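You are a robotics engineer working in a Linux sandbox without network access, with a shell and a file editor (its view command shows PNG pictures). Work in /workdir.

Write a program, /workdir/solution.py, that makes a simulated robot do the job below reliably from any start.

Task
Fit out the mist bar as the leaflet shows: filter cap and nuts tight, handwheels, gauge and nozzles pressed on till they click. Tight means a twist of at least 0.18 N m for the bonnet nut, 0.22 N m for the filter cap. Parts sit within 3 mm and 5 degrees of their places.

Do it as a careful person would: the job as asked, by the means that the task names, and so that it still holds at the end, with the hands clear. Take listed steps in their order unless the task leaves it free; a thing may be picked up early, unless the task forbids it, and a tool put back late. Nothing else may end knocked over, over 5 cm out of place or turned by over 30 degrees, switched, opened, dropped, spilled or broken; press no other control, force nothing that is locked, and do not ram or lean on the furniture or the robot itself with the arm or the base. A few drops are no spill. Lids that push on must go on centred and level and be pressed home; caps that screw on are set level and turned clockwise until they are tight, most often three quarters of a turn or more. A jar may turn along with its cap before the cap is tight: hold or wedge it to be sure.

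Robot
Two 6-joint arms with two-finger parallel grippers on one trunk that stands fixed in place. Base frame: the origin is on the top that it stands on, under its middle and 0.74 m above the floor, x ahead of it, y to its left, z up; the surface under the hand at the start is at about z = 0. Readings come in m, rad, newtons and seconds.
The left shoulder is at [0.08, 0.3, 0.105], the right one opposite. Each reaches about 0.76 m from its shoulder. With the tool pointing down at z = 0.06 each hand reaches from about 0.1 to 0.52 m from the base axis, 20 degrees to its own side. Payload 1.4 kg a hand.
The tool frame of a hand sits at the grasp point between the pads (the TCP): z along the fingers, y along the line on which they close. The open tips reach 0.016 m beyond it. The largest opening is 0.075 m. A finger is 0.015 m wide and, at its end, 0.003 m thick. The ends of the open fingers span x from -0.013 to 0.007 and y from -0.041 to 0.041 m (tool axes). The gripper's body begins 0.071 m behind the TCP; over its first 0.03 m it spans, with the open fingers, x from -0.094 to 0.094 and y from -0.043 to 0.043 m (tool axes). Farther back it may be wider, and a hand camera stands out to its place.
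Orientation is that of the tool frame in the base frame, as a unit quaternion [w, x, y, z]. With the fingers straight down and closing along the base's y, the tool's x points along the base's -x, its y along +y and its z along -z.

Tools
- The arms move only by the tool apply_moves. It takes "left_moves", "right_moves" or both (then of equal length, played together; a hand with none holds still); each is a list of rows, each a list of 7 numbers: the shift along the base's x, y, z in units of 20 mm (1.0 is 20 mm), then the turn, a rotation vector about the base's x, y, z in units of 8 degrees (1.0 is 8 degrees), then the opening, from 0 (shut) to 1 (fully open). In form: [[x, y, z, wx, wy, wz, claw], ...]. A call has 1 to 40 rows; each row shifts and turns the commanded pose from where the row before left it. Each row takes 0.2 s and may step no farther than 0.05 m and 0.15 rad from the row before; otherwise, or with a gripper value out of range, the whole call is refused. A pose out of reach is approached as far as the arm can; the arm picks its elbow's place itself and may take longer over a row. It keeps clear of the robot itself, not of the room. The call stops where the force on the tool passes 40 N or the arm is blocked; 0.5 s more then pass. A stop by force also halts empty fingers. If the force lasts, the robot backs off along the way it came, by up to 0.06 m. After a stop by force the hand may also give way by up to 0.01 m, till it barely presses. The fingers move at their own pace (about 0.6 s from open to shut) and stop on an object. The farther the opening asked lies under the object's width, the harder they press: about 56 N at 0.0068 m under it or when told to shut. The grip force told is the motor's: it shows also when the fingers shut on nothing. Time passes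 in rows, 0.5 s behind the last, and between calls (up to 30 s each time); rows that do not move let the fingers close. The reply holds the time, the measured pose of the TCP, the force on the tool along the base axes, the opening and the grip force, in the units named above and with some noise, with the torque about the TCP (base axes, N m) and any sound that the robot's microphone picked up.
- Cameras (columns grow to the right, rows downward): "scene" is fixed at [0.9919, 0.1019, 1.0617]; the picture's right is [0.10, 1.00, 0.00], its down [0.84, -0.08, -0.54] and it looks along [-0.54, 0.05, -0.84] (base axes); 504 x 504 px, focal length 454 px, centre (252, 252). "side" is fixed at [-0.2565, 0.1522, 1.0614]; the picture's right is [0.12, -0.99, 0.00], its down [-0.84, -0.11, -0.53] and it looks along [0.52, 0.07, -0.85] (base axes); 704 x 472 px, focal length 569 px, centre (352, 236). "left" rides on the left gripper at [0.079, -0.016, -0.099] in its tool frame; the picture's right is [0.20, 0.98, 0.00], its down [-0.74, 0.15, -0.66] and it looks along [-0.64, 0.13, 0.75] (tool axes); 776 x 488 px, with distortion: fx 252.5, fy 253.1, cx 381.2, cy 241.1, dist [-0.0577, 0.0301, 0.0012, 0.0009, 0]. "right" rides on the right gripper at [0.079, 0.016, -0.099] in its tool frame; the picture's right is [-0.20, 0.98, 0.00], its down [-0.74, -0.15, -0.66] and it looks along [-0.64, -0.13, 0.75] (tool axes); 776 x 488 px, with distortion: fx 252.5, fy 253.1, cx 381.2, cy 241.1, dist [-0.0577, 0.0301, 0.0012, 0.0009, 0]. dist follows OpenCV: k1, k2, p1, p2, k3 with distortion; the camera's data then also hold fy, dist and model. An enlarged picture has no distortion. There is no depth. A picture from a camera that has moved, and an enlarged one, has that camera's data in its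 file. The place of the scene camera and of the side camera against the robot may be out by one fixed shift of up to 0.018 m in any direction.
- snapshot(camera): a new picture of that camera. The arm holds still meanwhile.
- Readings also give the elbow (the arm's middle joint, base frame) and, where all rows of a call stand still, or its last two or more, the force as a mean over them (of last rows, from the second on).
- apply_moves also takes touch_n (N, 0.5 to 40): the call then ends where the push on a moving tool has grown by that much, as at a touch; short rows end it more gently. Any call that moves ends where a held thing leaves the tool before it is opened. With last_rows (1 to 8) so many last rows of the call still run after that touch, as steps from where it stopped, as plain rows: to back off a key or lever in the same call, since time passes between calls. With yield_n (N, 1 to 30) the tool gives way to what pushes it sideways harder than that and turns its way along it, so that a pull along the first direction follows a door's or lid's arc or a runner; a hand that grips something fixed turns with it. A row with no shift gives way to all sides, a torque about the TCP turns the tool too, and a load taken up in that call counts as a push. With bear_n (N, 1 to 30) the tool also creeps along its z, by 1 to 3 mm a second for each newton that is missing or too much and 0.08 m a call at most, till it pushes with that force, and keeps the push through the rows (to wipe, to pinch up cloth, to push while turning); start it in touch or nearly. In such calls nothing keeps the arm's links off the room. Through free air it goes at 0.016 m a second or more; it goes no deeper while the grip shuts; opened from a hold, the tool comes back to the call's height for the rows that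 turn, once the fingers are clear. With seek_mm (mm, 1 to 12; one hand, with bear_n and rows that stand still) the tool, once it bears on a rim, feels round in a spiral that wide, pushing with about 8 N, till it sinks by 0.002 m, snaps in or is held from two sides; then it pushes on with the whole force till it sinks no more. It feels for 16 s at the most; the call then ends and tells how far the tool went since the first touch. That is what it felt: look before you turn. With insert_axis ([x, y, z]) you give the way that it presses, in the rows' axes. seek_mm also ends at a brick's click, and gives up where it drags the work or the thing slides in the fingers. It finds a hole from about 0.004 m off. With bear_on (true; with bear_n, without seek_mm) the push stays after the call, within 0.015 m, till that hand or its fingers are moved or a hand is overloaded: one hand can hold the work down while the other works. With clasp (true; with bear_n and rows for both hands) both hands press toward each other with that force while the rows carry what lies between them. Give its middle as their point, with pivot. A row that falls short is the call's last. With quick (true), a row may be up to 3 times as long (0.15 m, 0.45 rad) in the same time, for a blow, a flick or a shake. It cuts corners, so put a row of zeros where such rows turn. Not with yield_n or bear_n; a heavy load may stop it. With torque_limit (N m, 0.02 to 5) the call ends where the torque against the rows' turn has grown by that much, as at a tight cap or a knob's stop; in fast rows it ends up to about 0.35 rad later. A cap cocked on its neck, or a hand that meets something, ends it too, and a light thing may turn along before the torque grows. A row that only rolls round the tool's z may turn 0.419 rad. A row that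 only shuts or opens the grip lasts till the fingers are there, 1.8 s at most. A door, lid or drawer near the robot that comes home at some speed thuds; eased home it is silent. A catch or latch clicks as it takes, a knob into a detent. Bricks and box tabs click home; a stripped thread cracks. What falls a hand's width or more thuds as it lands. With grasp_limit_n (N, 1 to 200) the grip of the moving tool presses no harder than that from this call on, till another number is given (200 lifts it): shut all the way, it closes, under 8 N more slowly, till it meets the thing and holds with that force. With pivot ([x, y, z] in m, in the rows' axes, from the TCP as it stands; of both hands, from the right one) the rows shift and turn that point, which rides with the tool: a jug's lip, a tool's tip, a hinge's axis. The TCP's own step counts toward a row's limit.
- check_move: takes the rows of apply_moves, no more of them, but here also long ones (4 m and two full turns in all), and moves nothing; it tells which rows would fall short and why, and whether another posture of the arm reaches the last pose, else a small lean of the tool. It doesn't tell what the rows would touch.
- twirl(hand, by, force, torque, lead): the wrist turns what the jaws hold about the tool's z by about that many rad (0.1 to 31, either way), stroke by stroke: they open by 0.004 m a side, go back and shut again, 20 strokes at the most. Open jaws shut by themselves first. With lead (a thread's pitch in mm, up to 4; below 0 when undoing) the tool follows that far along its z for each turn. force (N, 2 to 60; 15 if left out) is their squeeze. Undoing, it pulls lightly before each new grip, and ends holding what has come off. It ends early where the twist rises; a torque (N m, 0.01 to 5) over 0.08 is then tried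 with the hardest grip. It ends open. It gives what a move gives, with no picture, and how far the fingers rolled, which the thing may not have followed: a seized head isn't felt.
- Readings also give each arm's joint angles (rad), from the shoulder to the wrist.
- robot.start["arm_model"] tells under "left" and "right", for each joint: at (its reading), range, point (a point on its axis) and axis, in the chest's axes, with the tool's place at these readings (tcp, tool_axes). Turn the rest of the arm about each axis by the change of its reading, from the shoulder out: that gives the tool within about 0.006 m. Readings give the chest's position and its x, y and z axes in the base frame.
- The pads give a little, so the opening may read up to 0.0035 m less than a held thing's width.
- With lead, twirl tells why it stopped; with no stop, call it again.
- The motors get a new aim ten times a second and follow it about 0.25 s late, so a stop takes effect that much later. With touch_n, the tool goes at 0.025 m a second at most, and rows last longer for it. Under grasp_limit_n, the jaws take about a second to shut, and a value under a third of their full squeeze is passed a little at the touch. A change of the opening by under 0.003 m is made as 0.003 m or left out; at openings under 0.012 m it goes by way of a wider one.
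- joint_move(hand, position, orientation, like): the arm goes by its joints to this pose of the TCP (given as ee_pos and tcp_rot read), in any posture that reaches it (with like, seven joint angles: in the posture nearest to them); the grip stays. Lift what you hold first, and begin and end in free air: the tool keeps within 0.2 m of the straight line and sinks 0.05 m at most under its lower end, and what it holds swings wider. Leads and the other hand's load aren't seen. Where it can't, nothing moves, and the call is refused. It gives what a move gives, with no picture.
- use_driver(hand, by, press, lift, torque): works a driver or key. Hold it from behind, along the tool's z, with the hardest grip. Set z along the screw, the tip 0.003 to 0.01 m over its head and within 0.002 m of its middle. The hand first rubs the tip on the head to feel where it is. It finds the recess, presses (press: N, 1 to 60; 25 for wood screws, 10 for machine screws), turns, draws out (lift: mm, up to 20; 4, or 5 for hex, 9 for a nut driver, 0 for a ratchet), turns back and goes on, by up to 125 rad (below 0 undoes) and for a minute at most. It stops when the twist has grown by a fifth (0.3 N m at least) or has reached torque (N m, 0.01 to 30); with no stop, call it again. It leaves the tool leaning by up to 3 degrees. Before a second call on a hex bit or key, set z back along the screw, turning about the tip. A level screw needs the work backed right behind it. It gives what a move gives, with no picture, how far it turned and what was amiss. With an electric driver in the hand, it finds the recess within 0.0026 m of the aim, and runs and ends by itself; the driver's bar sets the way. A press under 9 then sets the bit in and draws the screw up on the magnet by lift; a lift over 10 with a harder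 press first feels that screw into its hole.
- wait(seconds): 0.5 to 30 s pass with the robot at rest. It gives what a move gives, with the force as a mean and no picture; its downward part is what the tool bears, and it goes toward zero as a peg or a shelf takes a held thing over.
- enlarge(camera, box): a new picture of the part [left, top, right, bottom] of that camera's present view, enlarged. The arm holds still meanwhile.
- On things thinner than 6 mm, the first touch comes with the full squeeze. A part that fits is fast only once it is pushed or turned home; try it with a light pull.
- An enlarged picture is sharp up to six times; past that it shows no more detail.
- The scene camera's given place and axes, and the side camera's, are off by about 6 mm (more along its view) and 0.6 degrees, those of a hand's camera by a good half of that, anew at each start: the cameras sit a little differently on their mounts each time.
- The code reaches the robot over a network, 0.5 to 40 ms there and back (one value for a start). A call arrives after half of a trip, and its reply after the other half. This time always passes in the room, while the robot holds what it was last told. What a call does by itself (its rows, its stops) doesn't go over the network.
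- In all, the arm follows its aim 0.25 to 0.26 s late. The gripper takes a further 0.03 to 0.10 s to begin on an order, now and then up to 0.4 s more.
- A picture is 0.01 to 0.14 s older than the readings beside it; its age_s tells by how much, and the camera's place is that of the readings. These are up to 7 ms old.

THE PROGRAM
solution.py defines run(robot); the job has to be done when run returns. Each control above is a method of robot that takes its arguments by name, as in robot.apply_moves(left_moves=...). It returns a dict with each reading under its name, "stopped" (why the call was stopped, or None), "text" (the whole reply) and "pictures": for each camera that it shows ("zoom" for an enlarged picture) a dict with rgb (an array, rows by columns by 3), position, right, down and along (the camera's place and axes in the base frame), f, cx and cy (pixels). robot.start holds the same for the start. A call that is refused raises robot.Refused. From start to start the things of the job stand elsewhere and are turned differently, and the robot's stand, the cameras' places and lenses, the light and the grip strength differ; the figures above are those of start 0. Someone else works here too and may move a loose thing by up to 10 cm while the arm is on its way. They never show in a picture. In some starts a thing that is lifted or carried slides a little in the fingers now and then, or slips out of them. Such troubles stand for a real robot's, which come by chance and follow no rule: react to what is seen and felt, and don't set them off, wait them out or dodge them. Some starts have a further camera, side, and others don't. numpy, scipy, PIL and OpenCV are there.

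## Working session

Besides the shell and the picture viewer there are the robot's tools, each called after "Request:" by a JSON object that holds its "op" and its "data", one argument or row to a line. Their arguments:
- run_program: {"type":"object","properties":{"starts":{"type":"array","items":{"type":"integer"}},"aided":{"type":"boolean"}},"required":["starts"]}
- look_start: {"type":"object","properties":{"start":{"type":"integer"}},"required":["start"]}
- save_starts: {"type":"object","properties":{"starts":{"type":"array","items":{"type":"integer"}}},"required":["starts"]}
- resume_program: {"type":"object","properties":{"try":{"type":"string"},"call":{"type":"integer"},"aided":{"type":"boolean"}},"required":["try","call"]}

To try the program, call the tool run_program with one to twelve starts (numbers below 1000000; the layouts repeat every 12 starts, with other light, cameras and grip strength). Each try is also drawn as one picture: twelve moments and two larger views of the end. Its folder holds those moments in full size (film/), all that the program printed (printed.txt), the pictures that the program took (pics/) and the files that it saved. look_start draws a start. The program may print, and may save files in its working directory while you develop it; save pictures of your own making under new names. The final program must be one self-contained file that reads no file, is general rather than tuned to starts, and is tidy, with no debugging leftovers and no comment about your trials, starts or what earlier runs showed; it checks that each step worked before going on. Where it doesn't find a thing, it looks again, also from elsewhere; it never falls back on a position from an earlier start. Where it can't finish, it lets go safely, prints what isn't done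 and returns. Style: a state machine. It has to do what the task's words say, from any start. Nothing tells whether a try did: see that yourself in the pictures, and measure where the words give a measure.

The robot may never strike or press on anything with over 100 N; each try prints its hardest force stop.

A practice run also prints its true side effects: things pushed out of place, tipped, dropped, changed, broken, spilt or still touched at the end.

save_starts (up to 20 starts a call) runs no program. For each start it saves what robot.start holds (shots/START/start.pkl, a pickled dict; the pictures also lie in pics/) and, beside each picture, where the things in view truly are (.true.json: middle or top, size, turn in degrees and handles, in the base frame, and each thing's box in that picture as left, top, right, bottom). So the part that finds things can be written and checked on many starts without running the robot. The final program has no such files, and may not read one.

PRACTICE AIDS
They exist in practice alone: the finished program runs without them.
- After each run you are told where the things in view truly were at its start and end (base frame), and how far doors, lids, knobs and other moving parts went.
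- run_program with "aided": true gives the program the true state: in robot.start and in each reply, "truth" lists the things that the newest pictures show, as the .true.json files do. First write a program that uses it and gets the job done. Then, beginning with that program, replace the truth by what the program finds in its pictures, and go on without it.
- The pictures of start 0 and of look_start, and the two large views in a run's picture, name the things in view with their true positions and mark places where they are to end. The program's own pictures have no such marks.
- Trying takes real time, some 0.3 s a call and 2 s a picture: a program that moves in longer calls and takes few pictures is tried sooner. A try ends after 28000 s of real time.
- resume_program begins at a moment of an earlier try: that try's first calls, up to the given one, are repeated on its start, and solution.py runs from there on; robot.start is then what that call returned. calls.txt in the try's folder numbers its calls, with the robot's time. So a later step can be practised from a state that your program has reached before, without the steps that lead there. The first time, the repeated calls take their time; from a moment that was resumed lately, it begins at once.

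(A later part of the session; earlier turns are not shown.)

```bash
cd /workdir; cat src/c_models.py src/f_room.py src/g_arm.py
```

```text
# ---------------------------------------------------------------- the things of the job (sizes in mm)

class Kind:
    """A kind of loose thing: its shape, how many there are, the hue by which it is spotted and half the width of
    that spot, and the poses in which it rests on a level top."""

    def __init__(self, name, solids, count, hue, spot, rests, spacing):
        self.name, self.solids, self.count, self.rests = name, solids, count, rests
        self.hue, self.spot = HUES.index(hue), spot * MM
        self.skin = Skin(solids, spacing * MM)
        self.middle = (self.skin.points.min(0) + self.skin.points.max(0)) / 2
        self.reach = float(np.linalg.norm(self.skin.points - self.middle, axis=1).max())


class PartKind(Kind):
    """A turned part. `holds` are the round stretches (radius, from, to) by which it is gripped. Each of its `rests`, the
    usual one first, is the tilt of its axis and the height of its foot."""

    def __init__(self, name, outline, count, hue, spot, holds, rests):
        shape = Lathe(outline)
        self.radius, self.height = shape.rz.max(0)
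        self.holds = np.array(holds) * MM
        rests = [frame(rot_y(tilt * DEG), (0, 0, height * MM)) for tilt, height in rests]
        super().__init__(name, [shape], count, hue, spot, rests, 1.6 + self.radius / MM / 6)


def nozzle(colour):
    outline = [(0, 0, "black"), (3.9, 0), (4.9, 1), (4.9, 14.6), (7.9, 14.6), (7.9, 18.5), (5.8, 21.2), (5.8, 59.6, colour), (10, 59.6),
               (10, 72.8), (5, 79), (2.1, 79, "brass"), (2.1, 80.4), (0, 80.4)]
    return PartKind(colour + " nozzle", outline, 2, colour, 8, [(5.8, 22, 59), (10, 59.6, 72.8)], [(87.4, 7.3), (0, 0)])


SCREEN = PartKind("filter screen", [
    (0, 0, "yellow"), (15, 0), (15.4, 0.5), (15.4, 6.8), (14.6, 6.8, "mesh"), (14.6, 55.3, "yellow"), (15.4, 55.3), (15.4, 61.5),
    (15, 62), (11.3, 62, "brass bore"), (11.3, 55, "bore"), (11.3, 20), (0, 20)], 1, "yellow", 4, [(15.3, 0, 62)], [(0, 0), (90, 15.4)])
RING = PartKind("sealing ring", [
    (23.3, 0, "green side"), (27, 0), (27.5, 0.5), (27.5, 5.5, "green"), (27, 6), (23.3, 6, "green side"), (23.3, 0)],
    1, "green", 2.6, [], [(0, 0)])
CAP = PartKind("filter cap", [(22, 0, "black"), (27.2, 0), (27.2, 31.8, "black top"), (23.5, 35.3), (0, 35.3)],
               1, "dark", 22, [(27.2, 0, 31.8)], [(0, 0), (180, 35.3), (90, 27.2)])
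CARTRIDGE = PartKind("cartridge", [
    (0, 0, "steel"), (7, 0), (8, 1), (8, 6.3, "rubber"), (8, 8.2, "steel"), (8, 18.2, "rubber"), (8, 20.1, "steel"), (8, 25.6, "brass"),
    (11.3, 25.6), (11.3, 28.7), (5.9, 28.7), (5.9, 56.7), (4.6, 58), (0, 58)], 4, "yellow", 7, [(5.9, 29, 57), (8, 1, 25)], [(0, 0), (82.6, 7.9)])
NUT = PartKind("bonnet nut", [(13, 0, "black"), (18.1, 0), (18.1, 15, "black top"), (17.1, 16), (6.6, 16, "black"), (6.6, 12), (13, 12), (13, 0)],
               4, "dark", 10, [(18.1, 0, 15)], [(0, 0), (180, 16), (90, 18.1)])
WHEEL = PartKind("handwheel", [(6, 0, "red side"), (19, 0), (19, 12.7, "red"), (17.1, 15), (8, 15, "white"), (0, 15)],
                 4, "red", 7, [(19, 0, 12.7)], [(0, 0), (180, 15), (90, 19)])
GAUGE = PartKind("gauge", [
    (0, 0, "brass"), (3.8, 0), (4.8, 1), (4.8, 15.5), (7.9, 15.5), (7.9, 29.5, "chrome"), (20.8, 29.5), (20.8, 45.4, "grey"),
    (18.4, 46.8, "white"), (0, 46.8)], 1, "white", 9, [(20.8, 29.5, 45.4)], [(0, 0), (180, 46.8), (61, 4), (90, 20.8)])
BLUE, ORANGE = nozzle("blue"), nozzle("orange")

FILTER_AT, GAUGE_AT = (-135, 0), (-67, 0)
VALVES_AT = [(70 * i, 0) for i in range(4)]
NOZZLES_AT = [((70 * i, 66), kind) for i, kind in enumerate((BLUE, ORANGE, ORANGE, BLUE))]


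class Seat:
    """Where a part goes: its place on the bar, the heights of its foot at which it clears what stands there, enters
    and is home, and whether it is laid in, pressed or screwed."""

    def __init__(self, kind, at, over, entry, home, fixing):
        self.kind, self.pose, self.fixing = kind, at_mm(*at, home), fixing
        self.over, self.entry, self.home = over * MM, entry * MM, home * MM


STEPS = [[Seat(SCREEN, FILTER_AT, 85.7, 85.7, 40.2, "lay")], [Seat(RING, FILTER_AT, 102.5, 85.7, 66.2, "lay")],
         [Seat(CAP, FILTER_AT, 102.5, 85.7, 72, "screw")], [Seat(CARTRIDGE, at, 65.7, 65.7, 40.5, "lay") for at in VALVES_AT],
         [Seat(NUT, at, 98.7, 86.7, 57, "screw") for at in VALVES_AT], [Seat(WHEEL, at, 98.7, 98.7, 88.8, "press") for at in VALVES_AT],
         [Seat(GAUGE, GAUGE_AT, 55.7, 55.7, 40.5, "press")], [Seat(kind, at, 49.7, 49.7, 35.3, "press") for at, kind in NOZZLES_AT]]


def post(at, body, shoulder_z, neck, top, bore, depth, paint="grey"):
    inner = "bore" if paint == "grey" else paint + " bore"
    return Lathe([(0, 11.3, "grey"), (body, 11.3), (body, shoulder_z - 0.6), (body - 0.6, shoulder_z), (neck, shoulder_z + 0.01, paint),
                  (neck, top - 0.6), (neck - 0.6, top), (bore + 1.3, top), (bore, top - 1.3, inner), (bore, top - depth),
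                  (0, top - depth)], at_mm(*at))


BAR = [block((-179.5, 249.5), (-40, 94), (0, 11.3), "plate"), rod(11.3, (-135, 0, 23.8), (235, 0, 23.8), "grey"),
       post(FILTER_AT, 27.7, 66.2, 21.5, 85.7, 16.3, 45.5), post(GAUGE_AT, 12.7, 40.7, 11, 55.7, 5.3, 15.5, "brass"),
       *(post(at, 16.7, 52.2, 12.4, 65.7, 8.4, 25) for at in VALVES_AT),
       *(post(at, 11.7, 33.7, 11, 49.7, 5.3, 14.5, kind.name.split()[0]) for at, kind in NOZZLES_AT),
       *(rod(7.3, (x, 10, 22), (x, 66, 22), "grey") for x, _ in VALVES_AT)]
HOSE = [rod(9, a, b, "hose") for a, b in itertools.pairwise(
    [(-135, 20, 23.5), (-137, 65, 22), (-152, 100, 16), (-196, 155, 9), (-215, 220, 9), (-222, 340, 9)])]
WALL = [block((-900, 1000), (480, 560), (0, 900), "unknown")]
BAR_SKIN = Skin(BAR, 14 * MM)
SHEET = Hull(list(itertools.product((-208, 208), (0, 4), (0, 298))), "paper", frame(rot_x(-30.2 * DEG), (0, 0, 7 * MM)))
EASEL = [block((-205, 205), (10, 200), (-10, 100), "unknown")]
LEAFLET = Kind("leaflet", [SHEET], 1, "white", 25, [np.eye(4)], 18)
BIG_RACK = Kind("big rack", [block((-94, 94), (-55, 55), (0, 24), "wood")], 1, "wood", 22, [np.eye(4)], 9)
PEG = Lathe([(0, 20, "wood side"), (25, 20), (25, 28), (18.8, 28), (18.8, 33, "wood"), (17.8, 34), (0, 34)], at_mm(30, 0))
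SMALL_RACK = Kind("ring rack", [block((-70, 70), (-31, 31), (0, 20), "wood"), PEG], 1, "wood", 18, [np.eye(4)], 7)
RACKS, PEG_STEP = (BIG_RACK, SMALL_RACK), 28 * MM
FIXTURES = (LEAFLET, *RACKS)
PARTS = (WHEEL, BLUE, ORANGE, SCREEN, CARTRIDGE, GAUGE, RING, CAP, NUT)

STAND = [rod(54, (0, 0, 0), (0, 0, 60), "unknown"), rod(40, (0, 0, 60), (0, 0, 110), "unknown"), rod(22, (0, 0, 110), (0, 0, 1000), "unknown")]
ARM_FOOT = [block((-37, 37), (-101, 101), (0, 20), "unknown"), rod(40, (0, 0, 20), (0, 0, 105), "unknown")]
LIMBS = ((1, [rod(46, (0, 0, -35), (0, 0, 300), "unknown")]), (2, [rod(42, (-55, 0, -20), (-60, 0, 280), "unknown")]))
WRIST = [rod(60, (-35, 0, -260), (-35, 0, -70), "unknown"), rod(18, (0, 0, -115), (100, 0, -108), "unknown")]

FINGER_CUTS = ((14.2, 5.6, -6.5, -0.1, 2.9), (-12.6, 5.7, -29.6, 0.7, 7.7), (-56, 6.1, -66.9, 3.5, 25.6))
FINGERS = [(side, [(x, side * y, z) for z, front, back, inner, outer in FINGER_CUTS[k:k + 2] for x in (front, back) for y in (inner, outer)])
           for side in (1, -1) for k in (0, 1)]
PALM = [block((-97, 10), (-70, 70), (-95, -55), "unknown"), block((-97, 0), (-50, 50), (-150, -95), "unknown")]


def fingers(gap):
    return [Hull(corners, "finger", frame(None, (0, side * gap / 2, 0))) for side, corners in FINGERS]


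# ---------------------------------------------------------------- clearance

def balls_along(start, end, radius, last=None):
    """Balls (middle and radius, from mm) that fill a rod or a cone."""
    last = radius if last is None else last
    count = 1 + math.ceil(norm(np.subtract(end, start)) / max(0.55 * (radius + last), 3.5))
    return np.linspace([*start, radius], [*end, last], count) * MM


FINGER_BALLS = np.concatenate([
    balls_along((6.5, 1.5, 14.5), (6.5, 2.5, -5), 1.6, 2.6), balls_along((0, 1.5, 14.5), (-3, 2.5, -5), 1.6, 2.6),
    balls_along((-6.5, 1.5, 14.5), (-23, 2.5, -5), 1.6, 2.6), balls_along((5, 4, -10), (4, 6, -25), 4, 6),
    balls_along((-25, 4, -10), (-36, 6, -25), 4, 6), balls_along((-10, 4, -10), (-16, 6, -25), 4, 6),
    balls_along((2, 9, -35), (0, 15, -54), 9, 14), balls_along((-44, 8, -36), (-88, 8, -60), 8, 7),
    balls_along((-25, 15, -52), (-60, 15, -56), 14, 12), balls_along((6, 27, -60), (-88, 22, -61), 6)])
PALM_BALLS = np.concatenate([
    *(balls_along((x, -34, -80), (x, 34, -80), 14) for x in (-6, -32, -58, -81)),
    balls_along((-44, 0, -105), (-44, 0, -150), 31), balls_along((-80, 0, -100), (-80, 0, -106), 17)])
CAMERA_BALLS = np.concatenate([balls_along((-5, 4, -119), (72, 15, -112), 7), [[0.086, 0.017, -0.108, 0.016]]])
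ARM_BALLS = ((1, balls_along((0, 0, 60), (0, 0, 264), 42)), (2, balls_along((-55, 0, 30), (-60, 0, 245), 36)),
             (3, balls_along((0, 0, 0), (0, 0, 74), 40)))


def hand_balls(side, gap):
    finger = FINGER_BALLS + [0, gap / 2, 0, 0]
    return np.r_[finger, finger * [1, -1, 1, 1], PALM_BALLS, CAMERA_BALLS * [1, -SIDES[side], 1, 1]]


def part_balls(kind):
    """Balls that roughly fill a part."""
    balls = []
    for radius, low, high in kind.solids[0].drums:
        size = np.clip((high - low) / 2, 3 * MM, radius)
        turn = np.arange(10) * math.pi / 5 if radius - size > 1.5 * MM else np.zeros(1)
        for z in np.linspace(min(low + size, (low + high) / 2), max(high - size, (low + high) / 2), math.ceil((high - low) / size / 1.5)):
            out = (radius - size) * (len(turn) > 1)
            balls += [(out * math.cos(a), out * math.sin(a), z, radius - out) for a in turn]
    return np.array(balls)


def placed(poses, balls):
    """Balls carried to each of the poses."""
    middles = balls[:, :3] @ np.swapaxes(poses[..., :3, :3], -1, -2) + poses[..., None, :3, 3]
    return np.concatenate([middles, np.broadcast_to(balls[:, 3:], middles.shape[:-1] + (1,))], -1)


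def arm_balls(side, joints, tool_balls):
    poses = link_poses(side, joints)
    return np.concatenate([placed(poses[-1], tool_balls)] + [placed(poses[i], balls) for i, balls in ARM_BALLS], -2)


class Obstacle:
    """A box (three half sizes) or a drum about its z (radius and half height), with a margin for doubt."""

    def __init__(self, pose, half, margin=0.0):
        self.pose, self.half, self.margin = pose, np.array(half, float), margin
        self.extent = np.abs(pose[:3, :3]) @ self.half[[0, -2, -1]] + margin

    def distance(self, points):
        local = (points - self.pose[:3, 3]) @ self.pose[:3, :3]
        if len(self.half) == 2:
            local = np.c_[np.hypot(local[:, 0], local[:, 1]), local[:, 2]]
        over = np.abs(local) - self.half
        return np.linalg.norm(np.maximum(over, 0), axis=1) + np.minimum(over.max(1), 0) - self.margin


def obstacles_of(body, margin=0.0):
    found = []
    for solid in body.solids:
        pose = body.pose @ solid.pose
        if isinstance(solid, Hull):
            found.append(Obstacle(pose @ frame(None, solid.middle), np.ptp(solid.corners, axis=0) / 2, margin))
        else:
            found += [Obstacle(pose @ frame(None, (0, 0, (low + high) / 2)), (radius, (high - low) / 2), margin)
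                      for radius, low, high in solid.drums]
    return found


def clearance(balls, obstacles, most=0.03):
    """The least distance between each set of balls and the obstacles, up to `most`."""
    flat = balls.reshape(-1, 4)
    least = np.full(len(flat), most)
    low, high = (flat[:, :3] - flat[:, 3:] - most).T.copy(), (flat[:, :3] + flat[:, 3:] + most).T.copy()
    lowest, highest = low.min(1), high.max(1)
    for obstacle in obstacles:
        a, b = obstacle.pose[:3, 3] - obstacle.extent, obstacle.pose[:3, 3] + obstacle.extent
        if (b < lowest).any() or (a > highest).any():
            continue
        near = np.flatnonzero((low[0] < b[0]) & (high[0] > a[0]) & (low[1] < b[1]) & (high[1] > a[1]) & (low[2] < b[2]))
        if len(near):
            least[near] = np.minimum(least[near], obstacle.distance(flat[near, :3]) - flat[near, 3])
    return least.reshape(balls.shape[:-1]).min(-1)


def height_over_table(balls):
    return (balls[..., 2] - balls[..., 3]).min(-1)


# ---------------------------------------------------------------- arms

VERBOSE = False  #D
OPEN = 0.075
FAST, SLOW = 0.04, 0.01
STIFFNESS = np.array([80.0, 80, 80, 10, 10, 10])
FRICTION, FRICTION_PER_LOAD = np.array([8, 5, 9, 10, 12, 11]) * MM, np.array([2, 2, 1.5, 7, 7, 7]) * MM
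FLEX = np.array([1.1, 1.0, 3.0, 5.0]) * MM
PLAY = np.array([3.5, 1, 0.4, 1, 1, 1.6]) * MM


class Calibration:
    """A Kalman filter for the place of the bar, and for each arm's joint offsets, camera mount and give under load."""

    def __init__(self):
        self.state = np.r_[np.zeros(3), np.zeros(12), FLEX, np.zeros(12), FLEX]
        self.loosen()

    def loosen(self):
        arm = [0.01, 0.012, 0.02, 0.03, 0.03, 0.06] + [0.004] * 3 + [0.006] * 3 + [0.0004, 0.0005, 0.003, 0.003]
        self.doubt = np.diag(np.r_[0.02, 0.02, 0.06, arm, arm] ** 2)

    @staticmethod
    def span(side):
        return np.arange(16) + (3 if side == "left" else 19)

    def bar(self, state=None):
        x, y, yaw = (self.state if state is None else state)[:3]
        return frame(rot_z(yaw), (x, y, 0))

    def slopes(self, pose_of):
        """How a pose, given as a function of the state, changes with it."""
        pose = pose_of(self.state)
        return np.array([step_between(pose, pose_of(self.state + step)) for step in np.eye(len(self.state)) * 1e-6]).T / 1e-6

    def learn(self, view, solids, seen, others, noise, guess=None):
        """Fits solids to a view; `seen` gives their pose as a function of the state. Returns the fit if it is sound."""
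        pose, slopes = seen(self.state), self.slopes(seen)
        doubt = slopes @ self.doubt @ slopes.T + noise
        reach = np.clip(2.5 * math.sqrt(np.linalg.eigvalsh(doubt[:3, :3])[-1]), 2 * MM, 0.014)
        fit = Fit(view, Body(solids, pose), others, doubt, reach, guess(pose, reach) if guess else None)
        if fit.match < 0.45 or fit.points < 30:
            return None
        softening = np.linalg.inv(np.eye(6) + fit.knowledge @ noise)
        self.doubt = np.linalg.inv(np.linalg.inv(self.doubt) + slopes.T @ softening @ fit.knowledge @ slopes)
        self.doubt = (self.doubt + self.doubt.T) / 2
        self.state = self.state + self.doubt @ slopes.T @ softening @ fit.evidence
        return fit


class Arm:
    """One arm. Poses and joint angles are the true ones as far as the calibration knows them; the aim that is
    sent to the motors leads them by each joint's sag, friction and play."""

    def __init__(self, robot, side, calibration):
        self.robot, self.side, self.calibration = robot, side, calibration
        self.lens = robot.start["pictures"][side]
        self.read, self.play = None, np.zeros(6)
        self.sag, self.stickiness, self.push, self.lead = np.zeros(6), np.ones(6), np.zeros(6), np.zeros(6)
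        self.take(robot.start)
        self.aim, self.opening, self.adrift, self.heard = self.read.copy(), OPEN, False, ""
        self.mount = inverse(tool_pose(side, self.read)) @ picture_pose(self.lens)
        self.held = None

    def take(self, reply):
        """Keeps the readings of a reply."""
        side, sign = self.side, -SIDES[self.side]
        q = reply[side + "_joint angles"]
        rough = np.array([sign * q[0], q[1], q[3], q[4], sign * (q[5] - math.pi / 2), sign * q[6]])
        slopes = jacobian(side, rough)[:3]
        read = rough + slopes.T @ np.linalg.solve(slopes @ slopes.T + 0.12 ** 2 * np.eye(3), reply[side + "_ee_pos"] - tool_pose(side, rough)[:3, 3])
        if self.read is not None:
            self.play = np.clip(self.play - (read - self.read), -PLAY, PLAY)
        self.read, self.gap = read, reply[side + "_finger_gap"]
        self.wrench = np.r_[reply[side + "_contact_force"], reply[side + "_torque"]]
        self.reply = reply

    def bias(self, torques, state=None):
        """How far the joints are beyond their readings when they bear these torques."""
        own = (self.calibration.state if state is None else state)[self.calibration.span(self.side)]
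        return own[:6] + np.r_[0, own[12:], 0] * torques

    def true(self, reading, state=None):
        return reading + self.bias(gravity(self.side, reading), state)

    def load(self, joints, push):
        """The joint torques that make a push: a force, and its moment about the base's origin."""
        return jacobian(self.side, joints).T @ np.r_[push[:3], push[3:] - np.cross(tool_pose(self.side, joints)[:3, 3], push[:3])]

    @property
    def joints(self):
        return self.read + self.play + self.bias(gravity(self.side, self.read) - self.load(self.read, self.push))

    @property
    def pose(self):
        return tool_pose(self.side, self.joints)

    def camera_in_tool(self, state=None):
        state = self.calibration.state if state is None else state
        return stepped(self.mount, state[self.calibration.span(self.side)[6:12]])

    def camera(self, reading, state=None):
        return tool_pose(self.side, self.true(reading, state)) @ self.camera_in_tool(state)

    def rows_to(self, aims):
        rows, last = [], self.aim
        for aim in aims:
            span = step_between(*tool_pose(self.side, np.array([last, aim])))
            count = 1 + int(max(norm(span[:3]) / 0.042, norm(span[3:]) / 0.13, np.abs(aim - last).max() / 0.2))
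            poses = tool_pose(self.side, np.linspace(last, aim, count + 1))
            rows += [np.r_[step_between(a, b) / np.repeat([0.02, 8 * DEG], 3), self.opening / OPEN].tolist()
                     for a, b in zip(poses, poses[1:])]
            last = aim
        return rows

    def anchor(self):
        """After a call that was cut short the motors' aim is unknown: sets it to where the arm is."""
        if self.adrift:
            self.aim, self.adrift = self.read.copy(), False
            pose = tool_pose(self.side, self.aim)
            turn = np.roll(Rotation.from_matrix(pose[:3, :3]).as_quat(), 1)
            try:
                self.take(self.robot.joint_move(hand=self.side, position=pose[:3, 3].tolist(), orientation=turn.tolist(),
                                                like=self.reply[self.side + "_joint angles"]))
            except self.robot.Refused:
                self.adrift = True

    def send(self, aims, opening=None, **options):
        """Plays aims (joint angles as read) as rows. Tells whether all of them were played."""
        self.anchor()
        self.opening = self.opening if opening is None else float(np.clip(opening, 0, OPEN))
        rows, self.aim = self.rows_to(aims), aims[-1]
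        for first in range(0, len(rows), 40):
            reply = self.robot.apply_moves(**{self.side + "_moves": rows[first:first + 40]}, **options)
            self.take(reply)
            self.heard += " ".join(line for line in reply["text"].splitlines() if "heard" in line)
            if reply["stopped"] or "out of reach" in reply["text"]:
                note('cut short:', reply['stopped'], [l for l in reply['text'].splitlines() if 'reach' in l])  #D
                self.aim, self.adrift, self.push = self.read.copy(), True, np.zeros(6)
                return False
        return True

    def reaches(self, path):
        """Asks the robot whether it would follow a path of joint angles without meeting itself."""
        self.anchor()
        rows = self.rows_to([joints - self.bias(gravity(self.side, joints)) for joints in path])
        return "every row is in reach" in self.robot.check_move(**{self.side + "_moves": rows[:40]})["text"]

    def follow(self, *legs, rest=2, free=True, push=(0,) * 6, **options):
        """Goes along legs, each a path of joint angles and its pace in metres a row, while its push (a force, and
        its moment about the base's origin) changes to the one given. In free air it learns the joints' friction."""
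        self.anchor()
        goals, push = [self.joints], np.array(push, float)
        for path, pace in legs:
            goals += list(eased(self.side, np.r_[goals[-1:], np.atleast_2d(path)], pace))
        ramp = 1 + int(norm(push[:3] - self.push[:3]) / 3)
        goals += goals[-1:] * max(ramp + 1 - len(goals), 0)
        aims, last, turned, way, slack = [], goals[0], goals[0], np.zeros(6), -self.play
        for row, goal in enumerate(goals[1:], 1):
            moved = np.abs(goal - last) > 1.5 * MM
            turned = np.where(moved & (np.sign(goal - last) != way), last, turned)
            way, last = np.where(moved, np.sign(goal - last), way), np.where(moved, goal, last)
            slack = np.where(way == 0, slack, way * PLAY)
            load = self.load(goal, self.push + (push - self.push) * min(row / ramp, 1))
            borne = gravity(self.side, goal) - load
            friction = FRICTION + FRICTION_PER_LOAD * np.abs(borne)
            self.lead = way * friction * self.stickiness
            aims.append(np.clip(goal - self.bias(borne) + self.sag + slack + self.lead + load / STIFFNESS, LOWEST - 0.07, HIGHEST + 0.07))
        self.push = push
        played = self.send(aims + aims[-1:] * rest + [aims[-1] - self.lead], **options)
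        short = (goals[-1] - self.joints) * (np.abs(goals[-1] - turned) > 12 * MM) * np.abs(way)
        note('   short', short * 1e3, 'way', way.astype(int), 'free' if free else '') if VERBOSE else 0  #D
        if played and free and goals[-1][2] > 1.1:
            short = np.clip(short, -8 * MM, 8 * MM)
            self.sag = np.clip(self.sag + 0.15 * short, -0.01, 0.01)
            self.stickiness = np.clip(self.stickiness + 0.15 * way * short / friction, 0.5, 1.8)
        return played

    def exerted(self):
        """The force and the torque (about the TCP) that the joints' springs put on the tool."""
        return np.linalg.lstsq(jacobian(self.side, self.joints).T, STIFFNESS * (self.aim - self.read - self.sag), rcond=1e-3)[0]

    def dip(self, point, depth):
        """Lowers a point of the tool by the shoulder joint alone; the others stick and keep it on its way."""
        return self.follow((self.joints + np.eye(6)[1] * depth / -self.slopes(point)[2, 1], 0.004), free=False)

    def slopes(self, point):
        """How a point of the tool moves with each joint."""
        slopes = jacobian(self.side, self.joints)
        return slopes[:3] + np.cross(slopes[3:].T, self.pose[:3, :3] @ point).T

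    def line_to(self, pose, start=None):
        """The joint angles along a straight line to a pose of the tool."""
        start = self.pose if start is None else start
        span = step_between(start, pose)
        count = 1 + int(max(norm(span[:3]) / 0.004, norm(span[3:]) / 0.04))
        return solve_joints(self.side, np.array([stepped(start, span * (i + 1) / count) for i in range(count)]))[0]

    def go(self, pose, pace=0.015, **options):
        return self.follow((self.line_to(pose), pace), **options)

    def unswung(self, pose, point):
        """A pose, leaned a little about a point of the tool where that spares a move of the base joint, which has much play."""
        swing, wrist, pivot = self.joints[0], carry(pose, -TCP), carry(pose, point)
        sideways = np.array([-math.sin(swing), math.cos(swing), 0])
        axis = np.cross(wrist - pivot, sideways)
        lean = -axis * ((wrist - shoulder(self.side)) @ sideways) / (axis @ axis)
        return frame(rot_vec(lean), pivot) @ shifted(pose, -pivot) if norm(lean) < 1.3 * DEG else pose

    def nudge(self, point, goal, within):
        """Turns the wrist, which moves more finely than the arm, till a dip would take a point of the tool to a goal."""
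        misses = [np.inf] * 2
        for _ in range(6):
            slopes, miss = self.slopes(point), goal - carry(self.pose, point)
            turn = np.linalg.solve(slopes[:, [1, 3, 4]].T @ slopes[:, [1, 3, 4]] + 0.01 ** 2 * np.eye(3), slopes[:, [1, 3, 4]].T @ miss)[1:]
            misses.append(norm((miss - slopes[:, 1] * miss[2] / slopes[2, 1])[:2]))
            if misses[-1] < within or misses[-1] > 0.9 * misses[-3] > 2 * within:
                break
            if not self.follow((self.joints + np.r_[0, 0, 0, np.clip(turn, -0.03, 0.03), 0], FAST)):
                break
        return misses[-1] < within

    def grip(self, opening, **options):
        """Works the fingers while the arm stands still."""
        self.anchor()
        self.send([self.aim] * 3, opening, **options)

    def look(self, points=None, margin=0.01, closest=6):
        """A picture from the hand, enlarged on some points (`closest` times at most) if any are given."""
        height, width = self.lens["rgb"].shape[:2]
        reading = self.read + self.play
        pose = self.camera(reading)
        low, high = np.zeros(2), np.array([width, height], float)
        if points is not None:
            local = carry(inverse(pose), np.atleast_2d(points))
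            depth = np.maximum(local[:, 2:], 0.03)
            slope = np.clip(local[:, :2] / depth, -1.5, 1.5)
            square = (slope ** 2).sum(1, keepdims=True)
            k1, k2 = self.lens["dist"][:2]
            pixels = slope * (1 + k1 * square + k2 * square ** 2) * self.lens["f"] + [self.lens["cx"], self.lens["cy"]]
            rim = margin / depth * self.lens["f"]
            first, last = (pixels - rim).min(0), (pixels + rim).max(0)
            half = high / 2 * np.clip(((last - first) / high).max(), 1 / closest, 1)
            middle = np.clip((first + last) / 2, half, high - half)
            low, high = np.maximum(middle - half, 0), np.minimum(middle + half, high)
        reply = self.robot.enlarge(camera=self.side, box=[*map(float, low), *map(float, high)])
        view = View(reply["pictures"]["zoom"], pose)
        view.arm, view.reading, view.gap, view.zoom = self, reading, self.gap, width / (high - low)[0]
        return view


def pushing(point, force, twist=0.0):
    """A downward push at a point, with a clockwise twist."""
    return -np.r_[force * UP, np.cross(point, force * UP) + twist * UP]


def eased(side, path, pace):
    """The rows that lead along a path of joint angles, beginning and ending gently."""
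    travel = np.linalg.norm(np.diff(tool_pose(side, path)[:, :3, 3], axis=0), axis=1)
    along = np.r_[0, np.cumsum(np.maximum(travel, 0.3 * np.linalg.norm(np.diff(path, axis=0), axis=1)) + 1e-9)]
    count = math.ceil(along[-1] / pace) + 2 * (along[-1] > pace)
    steps = np.minimum(np.minimum(np.arange(count) + 1, count - np.arange(count)), 3)
    return np.array([np.interp(np.cumsum(steps) / steps.sum() * along[-1], along, angles) for angles in path.T]).T


def picture_pose(picture):
    axes = np.c_[picture["right"], picture["down"], picture["along"]]
    return frame(Rotation.from_matrix(axes).as_matrix(), picture["position"])
```

```bash
cd /workdir; cat src/h_find.py
```

```text
# ---------------------------------------------------------------- what is where

CELLS = np.array(list(itertools.product(np.arange(-0.6, 0.72, 0.025), np.arange(-0.37, 0.31, 0.025), [0.01])))


class Thing:
    """A loose thing, where it was last seen, and how far off that may be."""

    def __init__(self, kind, pose, sightings=0):
        self.kind, self.solids, self.pose = kind, kind.solids, pose
        self.blur, self.sightings, self.failures = 0.01, sightings, []

    @property
    def middle(self):
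        return carry(self.pose, self.kind.middle)

    @property
    def lying(self):
        return abs(self.pose[2, 2]) < 0.7


class Scene:
    """The arms, the bar with what has been fitted to it, and the loose things."""

    def __init__(self, robot):
        self.calibration = Calibration()
        self.arms = [Arm(robot, side, self.calibration) for side in SIDES]
        self.loose, self.fitted, self.astray = [], [], set()
        self.unseen = np.ones(len(CELLS))
        self.floor = 0.1

    @property
    def bar(self):
        return self.calibration.bar()

    def all_of(self, kind):
        return [thing for thing in self.loose if thing.kind is kind]

    def other(self, arm):
        return self.arms[arm is self.arms[0]]

    def look(self, arm, points=None, margin=0.01, closest=6, slip=None):
        """A picture from a hand. `slip` is how far the arm's readings are known to be off in this posture."""
        view = arm.look(points, margin, closest)
        view.other_joints = self.other(arm).joints
        if slip is not None:
            view.pose, view.slip = inverse(slip) @ view.pose, slip
        return view

    def robot_in(self, view):
        """The robot's own bodies as they stood when a picture was taken."""
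        arm, other = view.arm, self.other(view.arm)
        tool = view.pose @ inverse(arm.camera_in_tool())
        bodies = [Body(fingers(view.gap) + PALM, tool), Body(STAND, np.eye(4))]
        for side, joints in ((arm.side, arm.true(view.reading)), (other.side, view.other_joints)):
            links = link_poses(side, joints)
            bodies += [Body(ARM_FOOT, frame(None, shoulder(side) * [1, 1, 0]))] + [Body(solids, links[i]) for i, solids in LIMBS]
        bodies.append(Body(fingers(OPEN) + PALM + WRIST, links[-1]))
        return bodies + ([Body(arm.held.solids, tool @ arm.held.in_tool)] if arm.held else [])

    def fixed(self, bar):
        return [Body(BAR + HOSE + WALL, bar)] + [Body(thing.solids, bar @ thing.pose) for thing in self.fitted]

    def see_fingers(self, view):
        """Learns the camera's mount from the fingers in a picture."""
        arm = view.arm
        return self.calibration.learn(view, fingers(view.gap), lambda state: view.pose @ inverse(arm.camera_in_tool(state)),
                                      [Body(PALM, view.pose @ inverse(arm.camera_in_tool()))], doubt_of(0.3 * MM, 0.25 * DEG))

    def spot_bar(self, views):
        """Finds the bar by its row of coloured sockets."""
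        best, found = 0.0, None
        for view in views:
            backdrop = Backdrop(view, self.robot_in(view))
            blue, orange = ([view.on_level(pixel, 0.045)[0] for pixel, _, _ in backdrop.spots(HUES.index(hue), 2.5 * MM)]
                            for hue in ("blue", "orange"))
            for a, b, end in itertools.product(blue, orange, (0, 3)):
                if abs(norm(a - b) - 0.07) < 0.018:
                    along = (b - a) * (1 if end == 0 else -1)
                    pose = frame(rot_z(math.atan2(along[1], along[0])), a * [1, 1, 0]) @ inverse(at_mm(*NOZZLES_AT[end][0]))
                    pose = backdrop.slide(BAR_SKIN, pose, 0.015, 5 * DEG, (0.07, 0.03, 0))
                    (gain,), (agree,), (seen,) = backdrop.rate(BAR_SKIN, pose[None])
                    if agree > 0.3 and seen > 0.5 and gain * agree > best:
                        best, found = gain * agree, pose
        if found is not None:
            self.calibration.state[:3] = *found[:2, 3], math.atan2(found[1, 0], found[0, 0])
        return found is not None

    def see_bar(self, view):
        """Learns from the bar in a picture, and shifts the view so that it agrees with the bar's pose."""
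        def seen(state):
            return view.pose @ inverse(view.arm.camera(view.reading, state)) @ self.calibration.bar(state)

        def guess(pose, reach):
            return pose if reach < 6 * MM else Backdrop(view, others).slide(BAR_SKIN, pose, 3 * reach, 4 * DEG, (0.05, 0.03, 0))

        view.pose = view.arm.camera(view.reading)
        others = self.robot_in(view) + self.fixed(self.bar)[1:] + [Body(HOSE, self.bar)] + self.loose
        noise = doubt_about(view.pose, self.bar, 0.5 * MM, 0.17 * DEG) + doubt_of(0.3 * MM, 0.08 * DEG)
        fit = self.calibration.learn(view, BAR, seen, others, noise, guess)
        view.pose = view.arm.camera(view.reading) if fit is None else self.bar @ inverse(fit.pose) @ view.pose
        view.slip = view.arm.camera(view.reading) @ inverse(view.pose)
        slopes = self.calibration.slopes(seen)[3:]
        view.waver = 0.002 + (fit is None) * 0.002 + math.sqrt(np.trace(slopes @ self.calibration.doubt @ slopes.T))
        return fit

    def resting_doubt(self, thing):
        """How a thing at rest may differ from its pose: freely along its level, but little in height and tilt
        unless it may be leaning on something."""
        if not isinstance(thing.kind, PartKind):
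            return doubt_of([0.01, 0.01, 1 * MM], [0.3 * DEG, 0.3 * DEG, 6 * DEG])
        if not thing.lying:
            return doubt_of([5 * MM, 5 * MM, 1 * MM], 0.3 * DEG)
        props = obstacles_of(Body(BAR + HOSE, self.bar)) + [o for t in self.loose if t.kind in FIXTURES for o in obstacles_of(t)]
        leaning = clearance(placed(thing.pose, part_balls(thing.kind)), props) < 3 * MM
        return doubt_of([5 * MM, 5 * MM, (6 if leaning else 1) * MM], [(8 if leaning else 0.5) * DEG] * 2 + [10 * DEG])

    def measure(self, view, thing, others):
        """Fits a resting thing to a view."""
        far = norm(thing.middle - view.pose[:3, 3])
        fit = Fit(view, thing, others, self.resting_doubt(thing), 2 * MM + 3 * far / view.f)
        sound = fit.match > 0.4 and fit.points > 6
        if sound:
            thing.pose, thing.blur = fit.pose, blur_at(view, thing)
        return fit.match * sound

    def find_again(self, view, thing):
        """Measures a thing from near, about where it is expected. Tells whether it is there."""
        kind, before = thing.kind, (thing.pose, thing.blur)
        others = self.robot_in(view) + self.fixed(self.bar) + self.beside(thing)
        backdrop = Backdrop(view, others)
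        for reach in (0, 0.012):
            thing.pose = backdrop.slide(kind.skin, before[0], reach, 6 * DEG * thing.lying * (reach > 0), kind.middle)
            match = self.measure(view, thing, others) and self.measure(view, thing, others)
            agree = backdrop.rate(kind.skin, thing.pose[None])[1][0]
            note('again', kind.name, reach, match, agree, (thing.pose - before[0])[:3, 3] * 1e3)  #D
            if match > 0.55 and match + agree > 1.05:
                thing.sightings += 1
                return True
        thing.pose, thing.blur = before
        return False

    def miss(self, place, reach=0.13):
        """Notes that something may lie unseen near a place."""
        self.unseen[np.linalg.norm(carry(self.bar, CELLS)[:, :2] - place[:2], axis=1) < reach] = 4

    def see_seat(self, view, seat):
        """Shifts a view so that it agrees with the post of a seat and with what stands on it. Tells whether that worked."""
        def here(pose):
            return norm(pose[:2, 3] - seat.pose[:2, 3]) < 5 * MM and pose[2, 2] > 0.9

        solids = [solid for solid in BAR if isinstance(solid, Lathe) and here(solid.pose)]
        others = [Body([solid for solid in BAR + HOSE + WALL if solid not in solids], self.bar)] + self.robot_in(view) + self.loose
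        others += [Body(thing.solids, self.bar @ thing.pose) for thing in self.fitted if not here(thing.pose)]
        solids += [thing.solids[0].moved(thing.pose) for thing in self.fitted if here(thing.pose)]
        mouth = self.bar @ shifted(seat.pose, (seat.entry - seat.home) * UP)
        fit = Fit(view, Body(solids, self.bar), others, doubt_about(mouth, self.bar, 1.2 * MM, 0.3 * DEG), 4 * MM)
        note('seat', round(fit.match, 2), round(fit.points), (carry(inverse(mouth) @ fit.pose @ inverse(self.bar), mouth[:3, 3])) * 1e3)  #D
        shot(view, 'seat', [Body(solids, fit.pose)], others)  #D
        if fit.match > 0.35 and fit.points > 15:
            view.pose = self.bar @ inverse(fit.pose) @ view.pose
            view.slip = view.arm.camera(view.reading) @ inverse(view.pose)
        return fit.match > 0.35 and fit.points > 15

    def see_held(self, view):
        """Fits the held part to a view. Tells whether that worked."""
        arm, held = view.arm, view.arm.held
        tool = view.pose @ inverse(arm.camera_in_tool())
        others = self.robot_in(view)[:-1] + self.fixed(self.bar) + self.loose
        pose = tool @ held.in_tool
        for wide in (1, 3):
            doubt = doubt_about(tool @ frame(None, (0, 0, 0.009)), pose, np.array([1.5 * wide, 0.5, 1.5 * wide]) * MM, np.array([1, 4 * wide, 1]) * DEG)
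            fit = Fit(view, Body(held.solids, pose), others, doubt, 3 * MM * wide)
            note('held', wide, round(fit.match, 2), round(fit.points), step_between(held.in_tool, inverse(tool) @ fit.pose) * 1e3)  #D
            shot(view, 'held', [Body(held.solids, fit.pose)], others)  #D
            if fit.match > 0.45 and fit.points > 15:
                held.in_tool = inverse(tool) @ fit.pose
                return True
        return False

    def see_fitted(self, view, thing):
        """Measures a part that has been let go on its seat. Tells whether it is there."""
        others = self.robot_in(view) + self.fixed(self.bar)
        fits = []
        for higher in (0, 6 * MM, 0.014):
            body = Body(thing.solids, shifted(thing.pose, higher * UP))
            fits.append(Fit(view, body, others, doubt_of(np.array([0.6, 0.6, 4]) * MM, (1 + 500 * higher) * DEG), 4 * MM))
            note('fitted', higher, fits[-1].match, fits[-1].points, step_between(thing.pose, fits[-1].pose) * 1e3)  #D
            if fits[-1].match > 0.7:
                break
        fit = max(fits, key=lambda fit: fit.match * fit.points ** 0.3)
        shot(view, 'fitted', [Body(thing.solids, fit.pose)], others)  #D
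        if fit.match > 0.45 and fit.points > 12:
            thing.pose = fit.pose
        return thing.pose is fit.pose

    def notice(self, view, groups=(FIXTURES, PARTS), sure=None):
        """Follows up the known loose things in a picture, but for one that is sure, and looks for new ones."""
        fixed = self.robot_in(view) + self.fixed(self.bar)
        backdrop = Backdrop(view, fixed)
        for kinds in groups:
            known = [thing for thing in self.loose if thing.kind in kinds]
            for thing in sorted(known, key=lambda thing: norm(thing.middle - view.pose[:3, 3])):
                if thing is sure or self.follow_up(backdrop, thing, fixed):
                    backdrop.add(thing, thing.kind)
                else:
                    self.loose.remove(thing)
                    self.miss(thing.middle, 0.13 * (thing.sightings > 1))
            for hue in dict.fromkeys(kind.hue for kind in kinds):
                self.discover(backdrop, [kind for kind in kinds if kind.hue == hue], fixed)
        for rack, ring in itertools.product(self.all_of(SMALL_RACK), self.all_of(RING)):
            if carry(inverse(rack.pose), ring.middle)[0] < 0 and ring.pose[2, 3] > 0.9 * PEG_STEP:
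                rack.pose = rack.pose @ frame(rot_z(math.pi))
        if PARTS in groups:
            self.cover(backdrop)

    def cover(self, backdrop):
        """Notes which places of the table a picture has shown."""
        view, cells = backdrop.view, carry(self.bar, CELLS)
        sight = sight_of(view, cells, view.zoom)
        pixels = np.where(sight[:, None] > 0, view.project(cells)[0], 0).astype(int) // backdrop.GRAIN
        bare = backdrop.paint[pixels[:, 1], pixels[:, 0]] == PAINT["table"]
        near = np.linalg.norm(cells - view.pose[:3, 3], axis=1) < backdrop.far[pixels[:, 1], pixels[:, 0]] + 0.03
        self.unseen *= 1 - sight * np.where(bare, 0.9, np.where(near, 0.7, 0.15))
        view.open_cells = (sight > 0) & bare

    def beside(self, thing):
        return [other for other in self.loose if other is not thing and norm(other.middle - thing.middle) < other.kind.reach + thing.kind.reach + 0.08]

    def follow_up(self, backdrop, thing, fixed):
        """Tells whether a thing may still be where it was, and takes its pose from this picture if that is the better one."""
        view, kind = backdrop.view, thing.kind
        blur = blur_at(view, thing)
        _, (agree,), (seen,) = backdrop.rate(kind.skin, thing.pose[None])
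        if seen < 0.45 or blur > 0.008:
            return True
        pose = thing.pose
        if agree < 0.8:
            pose = backdrop.slide(kind.skin, pose, 1.5 * (thing.blur + blur), 5 * DEG * (thing.lying or kind in FIXTURES), kind.middle)
            agree = backdrop.rate(kind.skin, pose[None])[1][0]
        if agree < (0.6 if kind in FIXTURES else 0.25):
            proven = thing.sightings > 1
            return seen < 0.7 or blur > max((2.5 - proven) * thing.blur, 0.004) or proven and agree > (0.2 if kind in FIXTURES else -0.1)
        thing.sightings += 1
        if blur < 1.1 * thing.blur and seen > 0.6:
            before, thing.pose = thing.pose, pose
            if not self.measure(view, thing, fixed + self.beside(thing)):
                thing.pose = before
        return True

    def discover(self, backdrop, kinds, fixed):
        """Tries the kinds of one hue on each spot of that hue that nothing known explains."""
        view, tried = backdrop.view, []
        for _ in range(12):
            spots = [spot for spot in backdrop.spots(kinds[0].hue, 0.3 * min(kind.spot for kind in kinds))
                     if all(norm(spot[0] - pixel) > 4 for pixel in tried) and on_top(self.bar, spot[2])]
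            if not spots:
                return
            pixel, size, place = max(spots, key=lambda spot: spot[1])
            tried.append(pixel)
            guesses = [self.guess(backdrop, kind, rest, level, pixel) for kind in kinds if 0.3 < size / kind.spot < 7
                       for rest, level in self.ways_to_rest(kind, place)]
            for _, thing in sorted(filter(None, guesses), key=lambda guess: -guess[0])[:2]:
                if self.measure(view, thing, fixed + self.beside(thing)) and self.admit(thing):
                    backdrop.add(thing, thing.kind)
                    break

    def level_at(self, place):
        """The height of the table, the plate or the rack under a place."""
        tops = obstacles_of(Body(BAR[:1], self.bar)) + [obstacles_of(rack)[0] for rack in self.loose if rack.kind in RACKS]
        return max([2 * top.half[2] for top in tops if top.distance(np.array([[*place[:2], top.pose[2, 3]]]))[0] < 0], default=0.0)

    def ways_to_rest(self, kind, place):
        """The rests and levels in which a kind is looked for near a place: the unusual ones only if one has gone astray."""
        ways = [(kind.rests[0], PEG_STEP * (kind is RING))]
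        if kind in self.astray or kind in (BLUE, ORANGE):
            ways += [(rest, level) for rest in kind.rests for level in {0.0, self.level_at(place)}][kind is not RING:]
        return ways

    def admit(self, thing):
        """Takes in a new thing unless it would be inside another; of two that clash, the one seen better stays."""
        def depth_in(body):
            points = carry(thing.pose, thing.kind.skin.points[::3])
            return -min(obstacle.distance(points).min() for obstacle in obstacles_of(body))

        if max(map(depth_in, self.fixed(self.bar))) > 4 * MM + thing.blur:
            return False
        leaflets = [Body(EASEL, leaflet.pose) for leaflet in self.all_of(LEAFLET)]
        if thing.kind in PARTS and any(under(easel, thing.middle) for easel in leaflets):
            return False
        clashes = [other for other in self.beside(thing) if (other.kind in PARTS) == (thing.kind in PARTS) and (
            depth_in(other) > 3 * MM or norm(other.middle - thing.middle) < 0.7 * min(other.kind.reach, thing.kind.reach))]
        if any(other.blur * (1.2 if other.kind is thing.kind else 0.6) < thing.blur for other in clashes):
            return any(other.kind is thing.kind for other in clashes)
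        self.loose = [other for other in self.loose if other not in clashes] + [thing]
        if thing.kind is LEAFLET:
            self.loose = [other for other in self.loose if other is thing or not under(Body(EASEL, thing.pose), other.middle)]
        return True

    def guess(self, backdrop, kind, rest, level, pixel):
        """The pose in which a kind, resting in one way, best explains a spot, if that is a likely one."""
        view, skin = backdrop.view, kind.skin
        round_ = isinstance(kind, PartKind) and abs(rest[2, 2]) > 0.7
        poses = frames(turns(2, np.arange(0, 360, 360 if round_ else 15) * DEG), [0, 0, level]) @ rest
        keys = np.flatnonzero(LIKENESS[skin.paint, kind.hue] > 0)
        keys = keys[np.linspace(0, len(keys) - 1, 60 if round_ else 16).astype(int)]
        points = skin.points[keys] @ np.swapaxes(poses[:, :3, :3], 1, 2) + poses[:, None, :3, 3]
        shifts = view.on_level(np.tile(pixel, (points[..., 0].size, 1)), points[..., 2].ravel()) - points.reshape(-1, 3)
        poses = frames(np.eye(3), shifts) @ poses.repeat(len(keys), 0)
        pose = poses[np.argmax(backdrop.rate(skin, poses)[0])]
        pose = backdrop.slide(skin, pose, 0.3 * kind.reach, 0 if round_ else 8 * DEG, kind.middle)
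        (gain,), (agree,), (seen,) = backdrop.rate(skin, pose[None])
        thing = Thing(kind, pose)
        if agree < 0.5 or seen < 0.55 or gain < 0.25 * backdrop.area(skin, pose) or blur_at(view, thing) > 0.008:
            return None
        if level not in (0, PEG_STEP) and abs(level - self.level_at(thing.middle)) > 2 * MM:
            return None
        return gain * agree * (1 if rest is kind.rests[0] else 0.85), thing


def on_top(bar, place):
    x, y, _ = carry(inverse(bar), place)
    return -0.7 < x < 0.8 and -0.42 < y < 0.33 and place[2] < 0.03


def under(body, place):
    return obstacles_of(body)[0].distance(place[None])[0] < 0


def blur_at(view, thing):
    """How far off a thing's place may be when it is taken from this view."""
    toward = view.pose[:3, 3] - thing.middle
    return 0.4 * MM + norm(toward) * (0.5 * view.waver + 0.001 + 0.7 / view.f) / max(unit(toward)[2], 0.2) ** 0.7


def sight_of(view, cells, zoom=1.0):
    """How well (0 to 1) a view shows each of some places on the table."""
    pixels, depth = view.project(cells)
    toward = view.pose[:3, 3] - cells
    return (view.shows(pixels, 20) & (depth > 0.03)) * np.clip(toward[:, 2] / (toward ** 2).sum(1) * zoom ** 0.7 / 2.2, 0, 1) ** 2


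def past_fingers(view, points):
    """Which points a whole picture from the hand shows above or beside the fingers."""
    pixels, depth = view.project(points)
    across, down = np.abs(pixels[:, 0] / view.width - 0.5), pixels[:, 1] / view.height
    return view.shows(pixels, 20) & (depth > 0.03) & ((down < 0.4) | (across > 0.3))
```

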